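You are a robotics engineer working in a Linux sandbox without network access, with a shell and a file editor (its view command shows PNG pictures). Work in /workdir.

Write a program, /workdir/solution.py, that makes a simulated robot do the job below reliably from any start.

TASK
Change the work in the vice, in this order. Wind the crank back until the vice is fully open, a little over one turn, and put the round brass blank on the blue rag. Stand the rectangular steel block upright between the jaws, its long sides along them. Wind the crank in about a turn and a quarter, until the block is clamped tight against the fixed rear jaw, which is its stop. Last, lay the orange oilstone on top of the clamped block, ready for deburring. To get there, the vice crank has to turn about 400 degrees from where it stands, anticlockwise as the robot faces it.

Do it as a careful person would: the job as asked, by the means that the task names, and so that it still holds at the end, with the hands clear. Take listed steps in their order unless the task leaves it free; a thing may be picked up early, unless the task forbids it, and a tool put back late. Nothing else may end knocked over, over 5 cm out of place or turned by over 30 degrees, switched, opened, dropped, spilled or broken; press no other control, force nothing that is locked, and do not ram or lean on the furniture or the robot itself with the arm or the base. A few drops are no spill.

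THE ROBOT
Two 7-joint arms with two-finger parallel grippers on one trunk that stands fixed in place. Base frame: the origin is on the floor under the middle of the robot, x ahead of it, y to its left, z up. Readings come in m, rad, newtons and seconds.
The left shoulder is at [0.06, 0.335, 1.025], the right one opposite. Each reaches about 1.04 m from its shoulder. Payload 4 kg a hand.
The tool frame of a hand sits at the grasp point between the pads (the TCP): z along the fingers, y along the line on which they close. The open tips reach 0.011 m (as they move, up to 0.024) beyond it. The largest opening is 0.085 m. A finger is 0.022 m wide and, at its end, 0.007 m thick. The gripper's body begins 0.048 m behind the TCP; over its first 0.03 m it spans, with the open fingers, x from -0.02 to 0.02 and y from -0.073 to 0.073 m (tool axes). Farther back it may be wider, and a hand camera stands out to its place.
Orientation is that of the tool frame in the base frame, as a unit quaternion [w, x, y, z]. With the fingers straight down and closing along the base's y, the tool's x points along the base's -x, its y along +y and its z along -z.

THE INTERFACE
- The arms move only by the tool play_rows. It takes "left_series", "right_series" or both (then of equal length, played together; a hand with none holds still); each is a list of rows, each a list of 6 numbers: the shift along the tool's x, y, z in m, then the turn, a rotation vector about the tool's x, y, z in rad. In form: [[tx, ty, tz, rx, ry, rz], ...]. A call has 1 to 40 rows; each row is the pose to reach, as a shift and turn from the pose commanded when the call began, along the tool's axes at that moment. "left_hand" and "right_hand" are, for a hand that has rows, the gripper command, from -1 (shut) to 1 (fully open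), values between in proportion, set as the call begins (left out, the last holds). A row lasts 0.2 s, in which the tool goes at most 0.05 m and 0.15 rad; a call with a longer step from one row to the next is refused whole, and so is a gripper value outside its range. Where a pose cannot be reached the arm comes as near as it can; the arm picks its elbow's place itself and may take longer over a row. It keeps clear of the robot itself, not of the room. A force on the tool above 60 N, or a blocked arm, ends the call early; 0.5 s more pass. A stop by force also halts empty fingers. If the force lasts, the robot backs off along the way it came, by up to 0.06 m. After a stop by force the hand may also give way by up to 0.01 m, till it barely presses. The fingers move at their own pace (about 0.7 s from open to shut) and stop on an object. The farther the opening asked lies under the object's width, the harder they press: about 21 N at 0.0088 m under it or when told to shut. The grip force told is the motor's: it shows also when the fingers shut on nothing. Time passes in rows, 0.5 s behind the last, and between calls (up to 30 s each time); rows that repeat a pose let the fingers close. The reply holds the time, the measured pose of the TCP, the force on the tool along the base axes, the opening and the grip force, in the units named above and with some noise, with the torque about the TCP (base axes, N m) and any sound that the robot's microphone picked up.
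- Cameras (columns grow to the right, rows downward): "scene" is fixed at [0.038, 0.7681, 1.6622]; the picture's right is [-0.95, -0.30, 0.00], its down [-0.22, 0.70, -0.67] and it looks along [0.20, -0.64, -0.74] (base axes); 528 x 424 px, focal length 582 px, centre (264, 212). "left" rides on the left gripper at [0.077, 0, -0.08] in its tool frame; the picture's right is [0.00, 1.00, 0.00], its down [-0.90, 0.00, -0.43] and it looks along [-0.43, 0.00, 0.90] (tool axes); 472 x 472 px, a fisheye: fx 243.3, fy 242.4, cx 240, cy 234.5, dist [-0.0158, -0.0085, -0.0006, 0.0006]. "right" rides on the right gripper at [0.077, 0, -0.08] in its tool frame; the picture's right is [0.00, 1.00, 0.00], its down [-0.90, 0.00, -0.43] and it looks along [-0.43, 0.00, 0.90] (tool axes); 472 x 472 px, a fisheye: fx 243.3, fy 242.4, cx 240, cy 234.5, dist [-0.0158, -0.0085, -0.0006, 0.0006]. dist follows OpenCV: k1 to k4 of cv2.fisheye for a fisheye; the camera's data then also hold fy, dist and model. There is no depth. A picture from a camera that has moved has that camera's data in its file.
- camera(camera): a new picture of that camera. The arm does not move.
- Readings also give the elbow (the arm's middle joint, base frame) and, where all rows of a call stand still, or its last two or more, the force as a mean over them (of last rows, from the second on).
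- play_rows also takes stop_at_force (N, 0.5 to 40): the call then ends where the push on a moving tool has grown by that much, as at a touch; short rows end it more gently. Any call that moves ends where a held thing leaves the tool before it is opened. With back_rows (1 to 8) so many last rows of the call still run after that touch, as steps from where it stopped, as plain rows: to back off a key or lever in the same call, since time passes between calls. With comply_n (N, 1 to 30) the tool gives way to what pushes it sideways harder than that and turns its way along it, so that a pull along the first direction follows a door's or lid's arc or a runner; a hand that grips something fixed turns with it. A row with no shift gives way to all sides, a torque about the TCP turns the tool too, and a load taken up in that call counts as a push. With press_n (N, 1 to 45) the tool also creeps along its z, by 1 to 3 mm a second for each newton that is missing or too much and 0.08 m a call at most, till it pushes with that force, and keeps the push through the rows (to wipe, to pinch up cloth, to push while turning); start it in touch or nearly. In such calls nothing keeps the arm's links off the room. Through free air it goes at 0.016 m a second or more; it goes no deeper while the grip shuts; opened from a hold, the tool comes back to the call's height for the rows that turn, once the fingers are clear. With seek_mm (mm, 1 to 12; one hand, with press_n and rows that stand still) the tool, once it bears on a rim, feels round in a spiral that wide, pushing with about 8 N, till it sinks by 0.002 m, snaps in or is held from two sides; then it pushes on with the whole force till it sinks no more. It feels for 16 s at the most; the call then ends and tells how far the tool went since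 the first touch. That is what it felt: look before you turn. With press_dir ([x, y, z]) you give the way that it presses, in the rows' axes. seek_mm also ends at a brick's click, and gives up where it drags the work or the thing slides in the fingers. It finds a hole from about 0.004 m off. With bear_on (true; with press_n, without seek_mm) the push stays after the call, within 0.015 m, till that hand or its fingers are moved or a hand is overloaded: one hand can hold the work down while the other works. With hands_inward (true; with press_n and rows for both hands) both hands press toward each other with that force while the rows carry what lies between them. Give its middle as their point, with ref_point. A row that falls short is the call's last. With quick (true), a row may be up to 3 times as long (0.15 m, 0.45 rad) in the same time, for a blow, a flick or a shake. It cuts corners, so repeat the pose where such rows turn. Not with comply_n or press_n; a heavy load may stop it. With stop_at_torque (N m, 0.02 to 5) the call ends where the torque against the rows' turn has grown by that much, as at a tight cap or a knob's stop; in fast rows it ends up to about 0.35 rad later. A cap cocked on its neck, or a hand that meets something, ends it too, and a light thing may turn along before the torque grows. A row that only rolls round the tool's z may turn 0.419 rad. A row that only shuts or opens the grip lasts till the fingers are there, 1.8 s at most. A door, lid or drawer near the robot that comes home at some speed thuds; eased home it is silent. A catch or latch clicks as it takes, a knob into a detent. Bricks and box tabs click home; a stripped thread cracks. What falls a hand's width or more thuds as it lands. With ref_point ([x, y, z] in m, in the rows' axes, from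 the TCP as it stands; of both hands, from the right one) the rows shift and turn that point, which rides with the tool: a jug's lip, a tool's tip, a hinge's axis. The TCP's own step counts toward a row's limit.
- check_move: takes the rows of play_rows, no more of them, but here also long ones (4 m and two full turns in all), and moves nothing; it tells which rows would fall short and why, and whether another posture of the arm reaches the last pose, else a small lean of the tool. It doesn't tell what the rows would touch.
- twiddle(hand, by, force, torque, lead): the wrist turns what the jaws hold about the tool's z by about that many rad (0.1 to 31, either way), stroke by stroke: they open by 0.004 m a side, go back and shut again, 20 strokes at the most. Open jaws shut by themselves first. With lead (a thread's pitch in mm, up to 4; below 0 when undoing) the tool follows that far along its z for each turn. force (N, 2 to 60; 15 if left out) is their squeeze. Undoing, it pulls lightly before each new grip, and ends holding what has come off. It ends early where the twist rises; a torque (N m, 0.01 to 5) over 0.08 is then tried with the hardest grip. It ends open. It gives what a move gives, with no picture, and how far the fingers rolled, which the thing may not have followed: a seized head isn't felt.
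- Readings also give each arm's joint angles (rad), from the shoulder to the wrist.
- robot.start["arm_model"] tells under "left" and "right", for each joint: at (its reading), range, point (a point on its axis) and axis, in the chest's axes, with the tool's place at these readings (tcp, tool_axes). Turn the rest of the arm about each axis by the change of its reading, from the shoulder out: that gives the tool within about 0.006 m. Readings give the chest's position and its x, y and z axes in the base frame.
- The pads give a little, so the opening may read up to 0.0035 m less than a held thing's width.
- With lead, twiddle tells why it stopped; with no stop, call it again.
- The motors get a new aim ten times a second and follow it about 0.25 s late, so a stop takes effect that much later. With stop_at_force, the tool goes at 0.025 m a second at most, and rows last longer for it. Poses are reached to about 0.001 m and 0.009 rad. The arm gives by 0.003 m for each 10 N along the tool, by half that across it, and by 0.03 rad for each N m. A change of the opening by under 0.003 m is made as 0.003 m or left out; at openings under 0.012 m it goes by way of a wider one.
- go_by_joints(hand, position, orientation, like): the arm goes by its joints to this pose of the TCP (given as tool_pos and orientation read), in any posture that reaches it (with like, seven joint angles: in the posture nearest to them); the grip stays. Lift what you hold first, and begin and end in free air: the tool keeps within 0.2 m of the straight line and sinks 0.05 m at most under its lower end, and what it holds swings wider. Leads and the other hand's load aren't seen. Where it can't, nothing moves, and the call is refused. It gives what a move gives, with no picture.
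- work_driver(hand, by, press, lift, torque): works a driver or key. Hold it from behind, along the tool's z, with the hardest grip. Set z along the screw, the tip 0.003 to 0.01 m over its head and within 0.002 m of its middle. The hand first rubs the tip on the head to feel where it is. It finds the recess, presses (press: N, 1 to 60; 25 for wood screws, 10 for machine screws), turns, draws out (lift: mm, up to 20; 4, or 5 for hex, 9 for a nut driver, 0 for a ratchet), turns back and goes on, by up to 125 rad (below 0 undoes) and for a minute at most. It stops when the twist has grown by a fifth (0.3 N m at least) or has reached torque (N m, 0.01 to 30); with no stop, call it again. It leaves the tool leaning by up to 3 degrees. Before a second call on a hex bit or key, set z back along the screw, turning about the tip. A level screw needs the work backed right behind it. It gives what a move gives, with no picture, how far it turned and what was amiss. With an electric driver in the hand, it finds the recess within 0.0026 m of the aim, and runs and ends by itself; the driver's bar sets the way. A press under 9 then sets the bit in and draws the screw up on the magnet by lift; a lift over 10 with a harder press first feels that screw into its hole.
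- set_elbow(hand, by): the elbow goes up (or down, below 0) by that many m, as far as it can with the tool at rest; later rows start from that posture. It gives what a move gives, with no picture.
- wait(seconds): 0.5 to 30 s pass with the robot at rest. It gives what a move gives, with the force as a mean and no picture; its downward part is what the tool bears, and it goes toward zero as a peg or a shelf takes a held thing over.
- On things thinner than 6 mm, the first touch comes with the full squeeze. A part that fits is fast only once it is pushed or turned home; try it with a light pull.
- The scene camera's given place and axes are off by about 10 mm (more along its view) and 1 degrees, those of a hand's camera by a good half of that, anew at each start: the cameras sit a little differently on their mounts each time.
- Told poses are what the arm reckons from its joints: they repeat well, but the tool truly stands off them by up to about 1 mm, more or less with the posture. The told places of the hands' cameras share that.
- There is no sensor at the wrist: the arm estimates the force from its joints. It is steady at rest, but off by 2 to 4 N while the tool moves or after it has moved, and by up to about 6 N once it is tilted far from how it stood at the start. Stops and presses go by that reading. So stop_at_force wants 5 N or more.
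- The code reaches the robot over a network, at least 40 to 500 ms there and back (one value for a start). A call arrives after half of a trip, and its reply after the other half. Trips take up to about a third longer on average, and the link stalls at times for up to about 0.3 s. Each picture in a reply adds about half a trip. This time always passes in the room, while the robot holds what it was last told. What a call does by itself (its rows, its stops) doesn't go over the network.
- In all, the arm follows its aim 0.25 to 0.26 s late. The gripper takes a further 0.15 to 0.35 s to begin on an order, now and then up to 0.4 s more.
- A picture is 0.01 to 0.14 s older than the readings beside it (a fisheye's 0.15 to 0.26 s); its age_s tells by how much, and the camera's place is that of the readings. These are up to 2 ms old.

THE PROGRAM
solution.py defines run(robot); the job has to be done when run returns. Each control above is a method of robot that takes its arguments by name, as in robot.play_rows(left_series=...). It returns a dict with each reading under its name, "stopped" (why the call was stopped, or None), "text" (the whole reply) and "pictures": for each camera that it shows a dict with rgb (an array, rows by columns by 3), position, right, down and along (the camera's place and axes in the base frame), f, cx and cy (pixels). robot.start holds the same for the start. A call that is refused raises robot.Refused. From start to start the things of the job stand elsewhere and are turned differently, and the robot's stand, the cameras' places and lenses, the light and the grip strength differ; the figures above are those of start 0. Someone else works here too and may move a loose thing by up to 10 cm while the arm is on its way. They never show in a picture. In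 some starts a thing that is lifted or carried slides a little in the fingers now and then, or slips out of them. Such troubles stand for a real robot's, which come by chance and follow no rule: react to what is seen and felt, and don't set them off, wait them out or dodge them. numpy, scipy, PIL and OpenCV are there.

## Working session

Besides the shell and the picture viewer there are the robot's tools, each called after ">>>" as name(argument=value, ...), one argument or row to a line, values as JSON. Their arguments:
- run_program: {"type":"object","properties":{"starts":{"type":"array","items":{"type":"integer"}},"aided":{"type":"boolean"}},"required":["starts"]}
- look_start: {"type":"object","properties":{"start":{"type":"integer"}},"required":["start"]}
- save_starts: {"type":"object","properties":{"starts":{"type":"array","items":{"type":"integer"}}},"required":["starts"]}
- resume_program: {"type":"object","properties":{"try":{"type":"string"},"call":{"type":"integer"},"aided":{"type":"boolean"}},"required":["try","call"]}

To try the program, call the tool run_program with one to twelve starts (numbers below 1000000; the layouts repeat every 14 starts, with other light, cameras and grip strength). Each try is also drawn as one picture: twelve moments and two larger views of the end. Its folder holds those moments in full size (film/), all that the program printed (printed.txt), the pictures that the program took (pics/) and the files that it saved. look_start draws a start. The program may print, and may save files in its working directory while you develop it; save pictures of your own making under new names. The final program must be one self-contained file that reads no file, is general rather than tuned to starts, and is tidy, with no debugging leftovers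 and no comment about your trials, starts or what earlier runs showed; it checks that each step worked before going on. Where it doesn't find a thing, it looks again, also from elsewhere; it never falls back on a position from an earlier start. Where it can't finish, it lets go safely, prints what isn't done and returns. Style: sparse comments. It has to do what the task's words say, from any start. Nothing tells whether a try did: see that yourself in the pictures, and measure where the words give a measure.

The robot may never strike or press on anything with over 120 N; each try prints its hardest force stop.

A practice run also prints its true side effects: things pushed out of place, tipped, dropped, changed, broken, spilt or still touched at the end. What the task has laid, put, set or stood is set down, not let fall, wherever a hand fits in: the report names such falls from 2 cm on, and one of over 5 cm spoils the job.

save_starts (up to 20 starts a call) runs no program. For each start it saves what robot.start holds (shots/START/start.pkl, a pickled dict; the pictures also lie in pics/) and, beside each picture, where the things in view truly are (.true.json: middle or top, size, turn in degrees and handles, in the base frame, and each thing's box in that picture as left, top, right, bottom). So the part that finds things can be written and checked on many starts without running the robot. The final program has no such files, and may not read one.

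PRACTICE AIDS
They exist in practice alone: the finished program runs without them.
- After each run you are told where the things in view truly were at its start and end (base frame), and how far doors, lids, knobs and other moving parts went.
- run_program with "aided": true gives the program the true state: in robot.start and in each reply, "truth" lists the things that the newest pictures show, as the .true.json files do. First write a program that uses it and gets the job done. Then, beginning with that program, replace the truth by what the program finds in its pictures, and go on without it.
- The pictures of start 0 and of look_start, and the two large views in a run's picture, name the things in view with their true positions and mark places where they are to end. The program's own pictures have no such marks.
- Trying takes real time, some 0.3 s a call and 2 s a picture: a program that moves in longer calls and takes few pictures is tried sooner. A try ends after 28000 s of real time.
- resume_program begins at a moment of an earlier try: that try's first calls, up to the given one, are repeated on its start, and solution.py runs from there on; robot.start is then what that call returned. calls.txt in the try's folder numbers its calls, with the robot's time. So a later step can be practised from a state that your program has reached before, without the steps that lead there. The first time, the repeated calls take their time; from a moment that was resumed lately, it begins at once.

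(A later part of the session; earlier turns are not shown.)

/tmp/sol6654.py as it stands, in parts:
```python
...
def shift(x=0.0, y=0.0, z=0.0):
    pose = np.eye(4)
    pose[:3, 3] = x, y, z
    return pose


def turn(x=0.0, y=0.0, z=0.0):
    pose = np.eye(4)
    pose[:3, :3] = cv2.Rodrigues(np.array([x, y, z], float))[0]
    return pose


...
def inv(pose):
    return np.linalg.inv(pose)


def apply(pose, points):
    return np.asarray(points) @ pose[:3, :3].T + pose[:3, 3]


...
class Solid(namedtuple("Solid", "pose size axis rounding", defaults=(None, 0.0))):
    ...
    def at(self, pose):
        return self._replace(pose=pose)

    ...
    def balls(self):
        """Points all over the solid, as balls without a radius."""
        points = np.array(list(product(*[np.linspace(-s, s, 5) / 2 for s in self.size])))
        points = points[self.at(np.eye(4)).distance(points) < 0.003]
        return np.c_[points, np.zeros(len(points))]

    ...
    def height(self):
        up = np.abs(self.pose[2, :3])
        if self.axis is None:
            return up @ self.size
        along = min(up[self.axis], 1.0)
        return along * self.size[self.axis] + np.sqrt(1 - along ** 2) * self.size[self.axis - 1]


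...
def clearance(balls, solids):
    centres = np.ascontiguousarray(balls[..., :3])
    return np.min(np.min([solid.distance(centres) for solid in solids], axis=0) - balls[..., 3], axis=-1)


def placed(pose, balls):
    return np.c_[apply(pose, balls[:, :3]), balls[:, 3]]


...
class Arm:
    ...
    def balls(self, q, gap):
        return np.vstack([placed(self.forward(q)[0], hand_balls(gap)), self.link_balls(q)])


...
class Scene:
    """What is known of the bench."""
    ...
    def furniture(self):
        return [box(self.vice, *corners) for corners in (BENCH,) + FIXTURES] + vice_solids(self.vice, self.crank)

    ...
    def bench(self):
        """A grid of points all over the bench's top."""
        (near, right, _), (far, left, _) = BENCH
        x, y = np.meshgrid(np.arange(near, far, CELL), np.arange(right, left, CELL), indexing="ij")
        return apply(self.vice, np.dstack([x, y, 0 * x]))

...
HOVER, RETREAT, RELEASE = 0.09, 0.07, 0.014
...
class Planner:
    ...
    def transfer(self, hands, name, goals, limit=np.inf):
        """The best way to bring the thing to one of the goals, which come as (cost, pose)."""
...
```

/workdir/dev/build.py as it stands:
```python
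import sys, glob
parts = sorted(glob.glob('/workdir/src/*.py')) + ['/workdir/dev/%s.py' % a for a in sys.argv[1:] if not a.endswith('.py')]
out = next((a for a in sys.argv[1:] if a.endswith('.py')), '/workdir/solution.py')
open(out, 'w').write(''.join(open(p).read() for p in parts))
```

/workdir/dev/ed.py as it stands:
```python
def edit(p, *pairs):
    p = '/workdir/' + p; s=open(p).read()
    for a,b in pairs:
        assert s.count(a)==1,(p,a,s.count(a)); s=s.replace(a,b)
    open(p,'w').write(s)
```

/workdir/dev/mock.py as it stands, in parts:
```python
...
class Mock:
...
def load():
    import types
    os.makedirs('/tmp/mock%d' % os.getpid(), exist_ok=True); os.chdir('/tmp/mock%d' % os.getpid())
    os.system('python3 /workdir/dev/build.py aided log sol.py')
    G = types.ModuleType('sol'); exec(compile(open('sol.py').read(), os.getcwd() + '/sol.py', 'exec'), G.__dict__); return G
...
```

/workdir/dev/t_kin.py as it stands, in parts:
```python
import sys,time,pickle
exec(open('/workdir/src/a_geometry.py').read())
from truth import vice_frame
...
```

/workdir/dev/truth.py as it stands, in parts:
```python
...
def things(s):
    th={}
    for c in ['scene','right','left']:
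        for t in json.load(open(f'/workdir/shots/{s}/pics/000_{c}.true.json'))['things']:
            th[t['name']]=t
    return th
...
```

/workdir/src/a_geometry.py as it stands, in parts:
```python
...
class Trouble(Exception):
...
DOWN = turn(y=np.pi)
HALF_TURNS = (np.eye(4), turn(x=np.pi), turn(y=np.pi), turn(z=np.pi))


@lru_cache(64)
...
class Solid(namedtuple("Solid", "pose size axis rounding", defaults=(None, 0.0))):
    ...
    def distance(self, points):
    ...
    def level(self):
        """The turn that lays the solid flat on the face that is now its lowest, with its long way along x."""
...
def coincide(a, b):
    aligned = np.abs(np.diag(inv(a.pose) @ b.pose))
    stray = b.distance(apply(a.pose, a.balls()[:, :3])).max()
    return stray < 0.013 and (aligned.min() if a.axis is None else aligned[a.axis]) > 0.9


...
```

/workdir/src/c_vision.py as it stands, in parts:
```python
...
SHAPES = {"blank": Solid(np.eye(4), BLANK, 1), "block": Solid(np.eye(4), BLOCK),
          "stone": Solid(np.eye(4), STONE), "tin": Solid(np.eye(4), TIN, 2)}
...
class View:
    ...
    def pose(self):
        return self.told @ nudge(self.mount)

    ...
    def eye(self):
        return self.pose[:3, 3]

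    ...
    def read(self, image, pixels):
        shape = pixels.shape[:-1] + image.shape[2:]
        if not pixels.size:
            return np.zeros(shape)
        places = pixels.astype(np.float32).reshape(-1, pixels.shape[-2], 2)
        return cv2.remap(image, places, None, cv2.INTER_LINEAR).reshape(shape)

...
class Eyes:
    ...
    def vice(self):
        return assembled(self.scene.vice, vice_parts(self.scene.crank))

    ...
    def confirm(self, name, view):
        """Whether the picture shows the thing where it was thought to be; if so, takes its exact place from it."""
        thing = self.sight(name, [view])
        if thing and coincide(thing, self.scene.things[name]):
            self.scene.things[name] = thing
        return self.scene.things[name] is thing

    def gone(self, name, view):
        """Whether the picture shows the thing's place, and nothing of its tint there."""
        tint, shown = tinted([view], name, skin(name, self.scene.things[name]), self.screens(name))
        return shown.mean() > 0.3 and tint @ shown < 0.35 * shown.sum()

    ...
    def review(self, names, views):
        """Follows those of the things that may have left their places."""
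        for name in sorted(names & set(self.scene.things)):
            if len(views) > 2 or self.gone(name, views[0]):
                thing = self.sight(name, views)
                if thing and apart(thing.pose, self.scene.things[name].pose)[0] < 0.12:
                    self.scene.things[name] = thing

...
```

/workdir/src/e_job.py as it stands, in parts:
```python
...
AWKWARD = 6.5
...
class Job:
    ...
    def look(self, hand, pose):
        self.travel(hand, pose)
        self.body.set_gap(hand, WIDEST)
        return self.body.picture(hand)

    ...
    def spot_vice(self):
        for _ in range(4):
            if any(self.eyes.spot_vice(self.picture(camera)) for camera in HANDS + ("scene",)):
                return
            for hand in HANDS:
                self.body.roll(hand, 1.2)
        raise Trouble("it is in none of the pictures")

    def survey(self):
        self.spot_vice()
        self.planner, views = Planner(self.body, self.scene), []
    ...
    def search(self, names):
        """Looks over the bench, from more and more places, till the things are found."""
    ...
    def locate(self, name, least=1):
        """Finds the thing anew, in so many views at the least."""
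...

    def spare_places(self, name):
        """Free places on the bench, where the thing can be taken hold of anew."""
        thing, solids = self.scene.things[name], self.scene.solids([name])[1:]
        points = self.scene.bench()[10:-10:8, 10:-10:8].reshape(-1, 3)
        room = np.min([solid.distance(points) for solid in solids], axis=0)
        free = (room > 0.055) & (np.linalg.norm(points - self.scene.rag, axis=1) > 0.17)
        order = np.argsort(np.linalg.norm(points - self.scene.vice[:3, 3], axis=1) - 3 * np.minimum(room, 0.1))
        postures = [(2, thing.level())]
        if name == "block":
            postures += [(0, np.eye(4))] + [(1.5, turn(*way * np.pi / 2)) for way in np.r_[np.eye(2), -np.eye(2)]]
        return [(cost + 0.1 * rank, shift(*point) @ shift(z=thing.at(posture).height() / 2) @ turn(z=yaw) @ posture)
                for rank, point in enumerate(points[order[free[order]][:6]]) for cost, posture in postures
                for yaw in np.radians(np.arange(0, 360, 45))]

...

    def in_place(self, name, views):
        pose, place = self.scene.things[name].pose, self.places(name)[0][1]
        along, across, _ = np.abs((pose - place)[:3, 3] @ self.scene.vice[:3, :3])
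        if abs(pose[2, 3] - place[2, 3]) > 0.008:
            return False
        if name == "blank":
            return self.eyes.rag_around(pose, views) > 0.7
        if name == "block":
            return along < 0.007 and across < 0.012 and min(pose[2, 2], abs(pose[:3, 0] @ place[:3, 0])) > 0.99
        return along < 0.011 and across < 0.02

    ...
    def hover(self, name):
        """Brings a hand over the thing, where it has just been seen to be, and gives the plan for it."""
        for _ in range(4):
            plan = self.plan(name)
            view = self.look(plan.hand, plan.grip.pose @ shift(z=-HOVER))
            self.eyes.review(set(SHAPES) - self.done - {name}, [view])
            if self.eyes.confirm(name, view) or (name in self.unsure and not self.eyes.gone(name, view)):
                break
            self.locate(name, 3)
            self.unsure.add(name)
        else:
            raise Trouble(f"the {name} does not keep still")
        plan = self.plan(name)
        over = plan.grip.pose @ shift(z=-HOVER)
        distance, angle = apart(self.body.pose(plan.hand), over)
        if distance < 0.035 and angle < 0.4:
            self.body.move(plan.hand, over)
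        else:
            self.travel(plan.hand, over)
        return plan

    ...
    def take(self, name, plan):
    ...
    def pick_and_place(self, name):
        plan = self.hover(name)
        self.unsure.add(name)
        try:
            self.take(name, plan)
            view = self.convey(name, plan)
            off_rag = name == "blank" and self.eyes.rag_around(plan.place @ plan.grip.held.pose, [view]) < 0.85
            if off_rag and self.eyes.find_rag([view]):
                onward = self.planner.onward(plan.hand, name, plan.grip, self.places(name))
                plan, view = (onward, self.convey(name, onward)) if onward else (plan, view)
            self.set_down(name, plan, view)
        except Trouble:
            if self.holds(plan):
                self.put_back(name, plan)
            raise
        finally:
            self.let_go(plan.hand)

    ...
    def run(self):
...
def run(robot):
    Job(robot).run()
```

```bash
cd /workdir/dev && export OMP_NUM_THREADS=1 OPENBLAS_NUM_THREADS=1 && python3 - <<'EOF'
from ed import edit
edit('src/e_job.py',
('''        for _ in range(4):
            plan = self.plan(name)
            view = self.look(plan.hand, plan.grip.pose @ shift(z=-HOVER))
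            self.eyes.review(set(SHAPES) - self.done - {name}, [view])
            if self.eyes.confirm(name, view) or (name in self.unsure and not self.eyes.gone(name, view)):
                break
            self.locate(name, 3)
            self.unsure.add(name)
''','''        for attempt in range(4):
            plan, located = self.plan(name), attempt > 0 or name in self.unsure
            view = self.look(plan.hand, plan.grip.pose @ shift(z=-HOVER))
            self.eyes.review(set(SHAPES) - self.done - {name}, [view])
            if self.eyes.confirm(name, view) or (located and not self.eyes.gone(name, view)):
                break
            self.locate(name, 3)
'''),
('''        self.unsure.add(name)
        try:
            self.take(name, plan)
''','''        try:
            self.take(name, plan)
            self.unsure.add(name)
'''))
EOF
cat > tumble.py <<'EOF'
"""tumbled poses through the kinematic mock"""
import sys, time, traceback, io, contextlib, numpy as np
from mock import *
def layout(seed, name):
    rng = np.random.default_rng(seed); key = {'block': 'milled steel block', 'stone': 'oilstone', 'blank': 'short brass blank'}[name]
    def drop(s):
        G = s.G; sc = G.Scene(); sc.vice = s.vice; sc.crank = 0
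        oth = [G.SHAPES[n].at(G.shift(*s.th[k]['centre']) @ G.turn(z=np.radians(s.th[k]['yaw']))) for n, k in (('tin', 'scrap tin'), ('stone', 'oilstone')) if n != name]
        solids = sc.furniture()[1:] + oth; P = {'up': np.eye(4), 'down': G.turn(x=np.pi), 'side': G.turn(x=np.pi / 2), 'end': G.turn(y=np.pi / 2)}
        kind = ['down', 'side', 'end', 'side', 'wedge'][seed % 5] if name == 'block' else ['side', 'up'][seed % 2]
        if kind == 'wedge':
            T = s.vice @ G.shift(-0.005, rng.uniform(-0.01, 0.01), 0.097) @ G.turn(z=np.pi / 2) @ G.turn(x=np.radians(55)); u = v = yaw = 0
        else:
          for _ in range(1000):
            u, v, yaw = rng.uniform(-0.06, 0.26), rng.uniform(-0.11, 0.2), rng.uniform(-np.pi, np.pi)
            T = s.vice @ G.shift(u, v, G.SHAPES[name].at(P[kind]).height() / 2) @ G.turn(z=yaw) @ P[kind]; th = G.SHAPES[name].at(T)
            if G.clearance(G.placed(th.pose, th.balls()), solids) > 0.002: break
        s.th[key].update(pose=T.tolist(), centre=T[:3, 3].tolist()); s.info = '%s %.0f %.0f %.0f' % (kind, u * 1e3, v * 1e3, np.degrees(yaw))
    return drop
if __name__ == '__main__':
    name = sys.argv[1]
    for seed in map(int, sys.argv[2:]):
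        G = load(); t = time.time(); out = io.StringIO(); m = Mock(G, seed % 14); layout(seed, name)(m); G.PATIENCE = 6
        with contextlib.redirect_stdout(out):
            try:
                job = G.Job(m); job.done |= set(G.STEPS) - {'vice', 'stock', name}; job.scene.crank = 0; job.run()
            except Exception: traceback.print_exc(limit=-3)
        text = out.getvalue().strip().split('\n'); uniq = list(dict.fromkeys(x.split(': ', 1)[-1] for x in text))
        print(seed, 'L%d' % (seed % 14), '%.0fs' % (time.time() - t), m.info, len(text), 'ok' if text[-1] == 'Done.' else ' | '.join(u[:50] for u in uniq[:3]), flush=True)
EOF
python3 t_lean.py /tmp/a.png 016_start45:stone:42,43,44; (python3 tumble.py block $(seq 0 2 29) > /tmp/m1.txt 2>&1 & python3 tumble.py block $(seq 1 2 29) > /tmp/m2.txt 2>&1; wait); cat /tmp/m1.txt /tmp/m2.txt | sort -n | cut -c1-160
```

```text
016_start45 stone err [-0.2 -0.4  0.1] tilt 0 true 0 m 146 e 0.74 t 0.94 2+5s
Still running in the background as job /tmp/bash_jobs.1000/7a0a2b7b4350 (pid 6673).
```

```bash
cat /tmp/m1.txt /tmp/m2.txt | sort -n | cut -c1-160
```

```text
0 L0 191s down 144 -26 -165 7 the block is not yet in its place | stand the block between the jaws
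1 L1 192s side 104 185 -128 7 the block is not yet in its place | stand the block between the jaws
2 L2 269s end 150 64 -126 7 the block is not yet in its place | stand the block between the jaws
3 L3 170s side 126 -81 -24 7 the block is not yet in its place | stand the block between the jaws
4 L4 4s wedge 0 0 0 1 ok
5 L5 51s down 260 92 -96 3 ok
6 L6 182s side 60 196 48 7 the block is not yet in its place | stand the block between the jaws
7 L7 48s end -58 145 107 2 ok
8 L8 193s side 45 196 -65 7 the block is not yet in its place | stand the block between the jaws
9 L9 4s wedge 0 0 0 1 ok
10 L10 260s down 124 124 118 7 the block is not yet in its place | stand the block between the jaws
11 L11 157s side 139 4 4 7 the block is not yet in its place | stand the block between the jaws
13 L13 163s side 136 -109 148 7 the block is not yet in its place | stand the block between the jaws
15 L1 52s down 170 -3 -15 3 ok
17 L3 299s end -33 199 120 7 the block is not yet in its place | stand the block between the jaws
19 L5 3s wedge 0 0 0 1 ok
```

```bash
kill -- -$(cat /tmp/bash_jobs.1000/7a0a2b7b4350/pid); cd /workdir/dev && export OMP_NUM_THREADS=1 OPENBLAS_NUM_THREADS=1 && for d in $(ls -dt /tmp/mock* | head -2); do grep -E "plan|truth:|^> bring|lower (T|F)" $d/log.txt | cut -c1-150 | head -24; echo; done
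cat > /tmp/st.py <<'EOF'
import sys; sys.path.insert(0,'/workdir/dev')
from tumble import *
import collections
seed=int(sys.argv[1]); G=load(); m=Mock(G,seed%14); layout(seed,'block')(m); print(m.info)
job=G.Job(m); job.scene.crank=0; job.survey(); job.search(["blank","stone","tin","block","rag"])
places=job.places('block'); spare=job.spare_places('block'); t=time.time()
handy=[(c,p) for c,p in spare if job.planner.handy(job.hands,'block',p,places)]
print(len(spare),len(handy),'%.0fs'%(time.time()-t))
print(collections.Counter((tuple((G.apply(G.inv(job.scene.vice),p[:3,3])*1e3).round()[:2].tolist()),tuple(p[2,:3].round().tolist())) for c,p in handy))
for goals,lim in ((places,G.AWKWARD),(handy,G.AWKWARD+1),(places,np.inf),(handy,np.inf)):
    t=time.time(); p=job.planner.transfer(job.hands,'block',goals,lim); print(p and (p.hand,p.grip.cost,p.grip.width,(p.place@p.grip.held.pose)[2,:3].round(2)),'%.0fs'%(time.time()-t))
EOF
python3 /tmp/st.py 11 & python3 /tmp/st.py 6 > /tmp/o6.txt; wait; cat /tmp/o6.txt
```

```text
   truth: milled steel block [0.608, 0.338, 0.89] 88.0 -> [0.5919576284215907, 0.3478125791670001, 0.88] 88.0 0
> bring block
   plan None 1.5s
   plan left 0.06 open 0.084 tilt [20. 20.] dz 0.0069 way 16 cost 0.57 4.3s
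   plan None 1.4s
   plan left 0.06 open 0.084 tilt [20. 20.] dz 0.0069 way 16 cost 0.57 4.1s
   truth: milled steel block [0.5918, 0.3478, 0.88] 75.5 -> [0.5868, 0.3121, 0.908] 0.0 0
   truth: milled steel block [0.5868, 0.3121, 0.908] 0.0 -> [0.5868, 0.3121, 0.888] 0.0 0
   truth: milled steel block [0.5868, 0.3121, 0.888] 0.0 -> [0.5868, 0.3121, 0.8792] 0.0 0
   lower True 0.0s
> bring block
   plan None 7.2s
   plan left 0.06 open 0.084 tilt [0. 0.] dz 0.0074 way 10 cost 0.00 0.6s
   plan None 7.1s

   truth: milled steel block [0.542, 0.324, 0.89] -127.0 -> [0.4222638265947028, 0.45349341228642165, 0.895] -127.0 0
> bring block
   plan None 17.5s
   plan left 0.06 open 0.084 tilt [0. 0.] dz 0.0224 way 13 cost 0.00 1.8s
   plan None 17.9s
   plan left 0.06 open 0.084 tilt [0. 0.] dz 0.0224 way 13 cost 0.00 1.6s
   truth: milled steel block [0.4222, 0.4534, 0.895] -111.8 -> [0.587, 0.3119, 0.923] -111.0 0
   truth: milled steel block [0.587, 0.3119, 0.923] -111.0 -> [0.5869, 0.3119, 0.903] -105.3 0
   truth: milled steel block [0.5869, 0.3119, 0.903] -105.3 -> [0.5869, 0.3119, 0.8942] -104.0 0
   lower True 0.0s
> bring block
   plan None 19.1s
   plan left 0.04 open 0.064 tilt [30. 60.] dz 0.0246 way 31 cost 0.76 1.6s

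side 139 4 4
288 114 9s
Counter({((145.0, 42.0), (0.0, 0.0, 1.0)): 8, ((145.0, 82.0), (0.0, 0.0, 1.0)): 8, ((185.0, 82.0), (0.0, 0.0, 1.0)): 8, ((185.0, 42.0), (0.0, 0.0, 1.0)): 8, ((225.0, 82.0), (0.0, 0.0, 1.0)): 8, ((225.0, 42.0), (0.0, 0.0, 1.0)): 8, ((145.0, 82.0), (-1.0, 0.0, 0.0)): 5, ((145.0, 82.0), (1.0, 0.0, 0.0)): 5, ((145.0, 42.0), (-1.0, 0.0, 0.0)): 4, ((145.0, 42.0), (1.0, 0.0, 0.0)): 4, ((185.0, 82.0), (0.0, 1.0, 0.0)): 4, ((185.0, 42.0), (0.0, 1.0, 0.0)): 4, ((185.0, 42.0), (-1.0, 0.0, 0.0)): 4, ((185.0, 42.0), (1.0, 0.0, 0.0)): 4, ((225.0, 82.0), (0.0, 1.0, 0.0)): 4, ((185.0, 82.0), (-1.0, 0.0, 0.0)): 3, ((185.0, 82.0), (1.0, 0.0, 0.0)): 3, ((225.0, 42.0), (-1.0, 0.0, 0.0)): 3, ((225.0, 42.0), (1.0, 0.0, 0.0)): 3, ((145.0, 42.0), (0.0, 1.0, 0.0)): 2, ((145.0, 82.0), (0.0, 1.0, 0.0)): 2, ((185.0, 82.0), (0.0, -1.0, 0.0)): 2, ((185.0, 42.0), (0.0, -1.0, 0.0)): 2, ((225.0, 82.0), (-1.0, 0.0, 0.0)): 2, ((225.0, 82.0), (0.0, -1.0, 0.0)): 2, ((225.0, 82.0), (1.0, 0.0, 0.0)): 2, ((145.0, 42.0), (0.0, -1.0, 0.0)): 1, ((145.0, 82.0), (0.0, -1.0, 0.0)): 1})
None 3s
('right', np.float64(1.2246467991473532e-16), np.float64(0.06), array([-0.,  1.,  0.])) 1s
None 5s
('right', np.float64(1.2246467991473532e-16), np.float64(0.06), array([-0.,  1.,  0.])) 1s
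side 60 196 48
288 111 9s
Counter({((145.0, 82.0), (0.0, 0.0, 1.0)): 8, ((185.0, 82.0), (0.0, 0.0, 1.0)): 8, ((225.0, 82.0), (0.0, 0.0, 1.0)): 8, ((265.0, 82.0), (0.0, 0.0, 1.0)): 8, ((385.0, 42.0), (0.0, 0.0, 1.0)): 8, ((305.0, 82.0), (0.0, 0.0, 1.0)): 8, ((145.0, 82.0), (-1.0, 0.0, 0.0)): 5, ((145.0, 82.0), (1.0, 0.0, 0.0)): 5, ((185.0, 82.0), (0.0, 1.0, 0.0)): 4, ((185.0, 82.0), (-1.0, 0.0, 0.0)): 4, ((185.0, 82.0), (1.0, 0.0, 0.0)): 4, ((225.0, 82.0), (0.0, 1.0, 0.0)): 4, ((385.0, 42.0), (0.0, 1.0, 0.0)): 4, ((385.0, 42.0), (-1.0, 0.0, 0.0)): 3, ((385.0, 42.0), (1.0, 0.0, 0.0)): 3, ((145.0, 82.0), (0.0, 1.0, 0.0)): 2, ((185.0, 82.0), (0.0, -1.0, 0.0)): 2, ((225.0, 82.0), (-1.0, 0.0, 0.0)): 2, ((225.0, 82.0), (0.0, -1.0, 0.0)): 2, ((225.0, 82.0), (1.0, 0.0, 0.0)): 2, ((265.0, 82.0), (0.0, 1.0, 0.0)): 2, ((265.0, 82.0), (-1.0, 0.0, 0.0)): 2, ((265.0, 82.0), (1.0, 0.0, 0.0)): 2, ((385.0, 42.0), (0.0, -1.0, 0.0)): 2, ((305.0, 82.0), (0.0, 1.0, 0.0)): 2, ((305.0, 82.0), (-1.0, 0.0, 0.0)): 2, ((305.0, 82.0), (1.0, 0.0, 0.0)): 2, ((145.0, 82.0), (0.0, -1.0, 0.0)): 1, ((265.0, 82.0), (0.0, -1.0, 0.0)): 1, ((305.0, 82.0), (0.0, -1.0, 0.0)): 1})
None 4s
('right', np.float64(1.2246467991473532e-16), np.float64(0.06), array([0., 1., 0.])) 1s
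None 6s
('right', np.float64(1.2246467991473532e-16), np.float64(0.06), array([0., 1., 0.])) 1s
```

```bash
cd /workdir/dev && export OMP_NUM_THREADS=1 OPENBLAS_NUM_THREADS=1 && python3 - <<'EOF'
import re
p='/workdir/src/e_job.py'; s=open(p).read()
a=s.index('    def spare_places(self, name):'); b=s.index('    def in_place(self, name, views):')
s=s[:a]+'''    def spare_places(self, name, postures, goals):
        """Free places on the bench, from which the thing can be brought on to the goals."""
        thing, solids = self.scene.things[name], self.scene.solids([name])[1:]
        points = self.scene.bench()[10:-10:8, 10:-10:8].reshape(-1, 3)
        room = np.min([solid.distance(points) for solid in solids], axis=0)
        free = (room > 0.055) & (np.linalg.norm(points - self.scene.rag, axis=1) > 0.17)
        order = np.argsort(np.linalg.norm(points - self.scene.vice[:3, 3], axis=1) - 3 * np.minimum(room, 0.1))
        places = [(0.1 * rank, shift(*point) @ shift(z=thing.at(posture).height() / 2) @ turn(z=yaw) @ posture)
                  for rank, point in enumerate(points[order[free[order]][:6]])
                  for posture, yaw in product(postures, np.radians(np.arange(0, 360, 45)))]
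        return [(cost, pose) for cost, pose in places if self.planner.handy(self.hands, name, pose, goals)]

    def plan(self, name):
        """A way to bring the thing to its place or, where that is awkward, first to a handier one."""
        thing, places = self.scene.things[name], self.places(name)
        transfer = partial(self.planner.transfer, self.hands, name)
        plan = transfer(places, AWKWARD)
        if plan:
            return plan
        spare = self.spare_places(name, [np.eye(4) if name == "block" else thing.level()], places)
        others = [(cost, pose) for cost, pose in spare if not coincide(thing.at(pose), thing)]
        plan = (len(others) == len(spare) and transfer(spare, AWKWARD + 1)) or transfer(places) or transfer(others)
        if plan is None and name == "block":
            sides = [side for side in QUARTER_TURNS if side[2, :3] @ thing.pose[2, :3] < 0.7]
            plan = transfer(self.spare_places(name, sides, spare))
        if plan is None:
            raise Trouble(f"the {name} is out of reach")
        return plan

'''+s[b:]
open(p,'w').write(s)
from ed import edit
edit('src/a_geometry.py',('''turn(y=np.pi), turn(z=np.pi))
''','''turn(y=np.pi), turn(z=np.pi))
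QUARTER_TURNS = (turn(x=np.pi / 2), turn(x=-np.pi / 2), turn(y=np.pi / 2), turn(y=-np.pi / 2))
'''))
EOF
(timeout 560 python3 tumble.py block 0 2 6 8 10 12 16 18 > /tmp/m1.txt 2>&1 & timeout 560 python3 tumble.py block 1 3 5 7 11 13 15 17 > /tmp/m2.txt 2>&1; wait); cat /tmp/m1.txt /tmp/m2.txt | sort -n | cut -c1-160
```

```text
0 L0 53s down 144 -26 -165 3 ok
1 L1 26s side 104 185 -128 2 ok
2 L2 31s end 150 64 -126 2 ok
3 L3 23s side 126 -81 -24 2 ok
5 L5 47s down 260 92 -96 3 ok
6 L6 49s side 60 196 48 2 ok
7 L7 37s end -58 145 107 2 ok
8 L8 34s side 45 196 -65 2 ok
10 L10 53s down 124 124 118 3 ok
11 L11 21s side 139 4 4 2 ok
12 L12 42s end 20 183 -112 2 ok
13 L13 69s side 136 -109 148 3 ok
15 L1 48s down 170 -3 -15 3 ok
16 L2 64s side 255 96 -121 3 ok
17 L3 35s end -33 199 120 2 ok
18 L4 31s side -34 191 23 2 ok
```

```bash
cd /workdir && python3 dev/build.py log drop && cd dev && export OMP_NUM_THREADS=1 OPENBLAS_NUM_THREADS=1 && (nohup sh -c 'python3 tumble.py stone $(seq 20 33); python3 tumble.py blank $(seq 40 53); python3 fuzz.py 100 130 1' > /tmp/m3.txt 2>&1 &) ; echo started
```

```text
started
```

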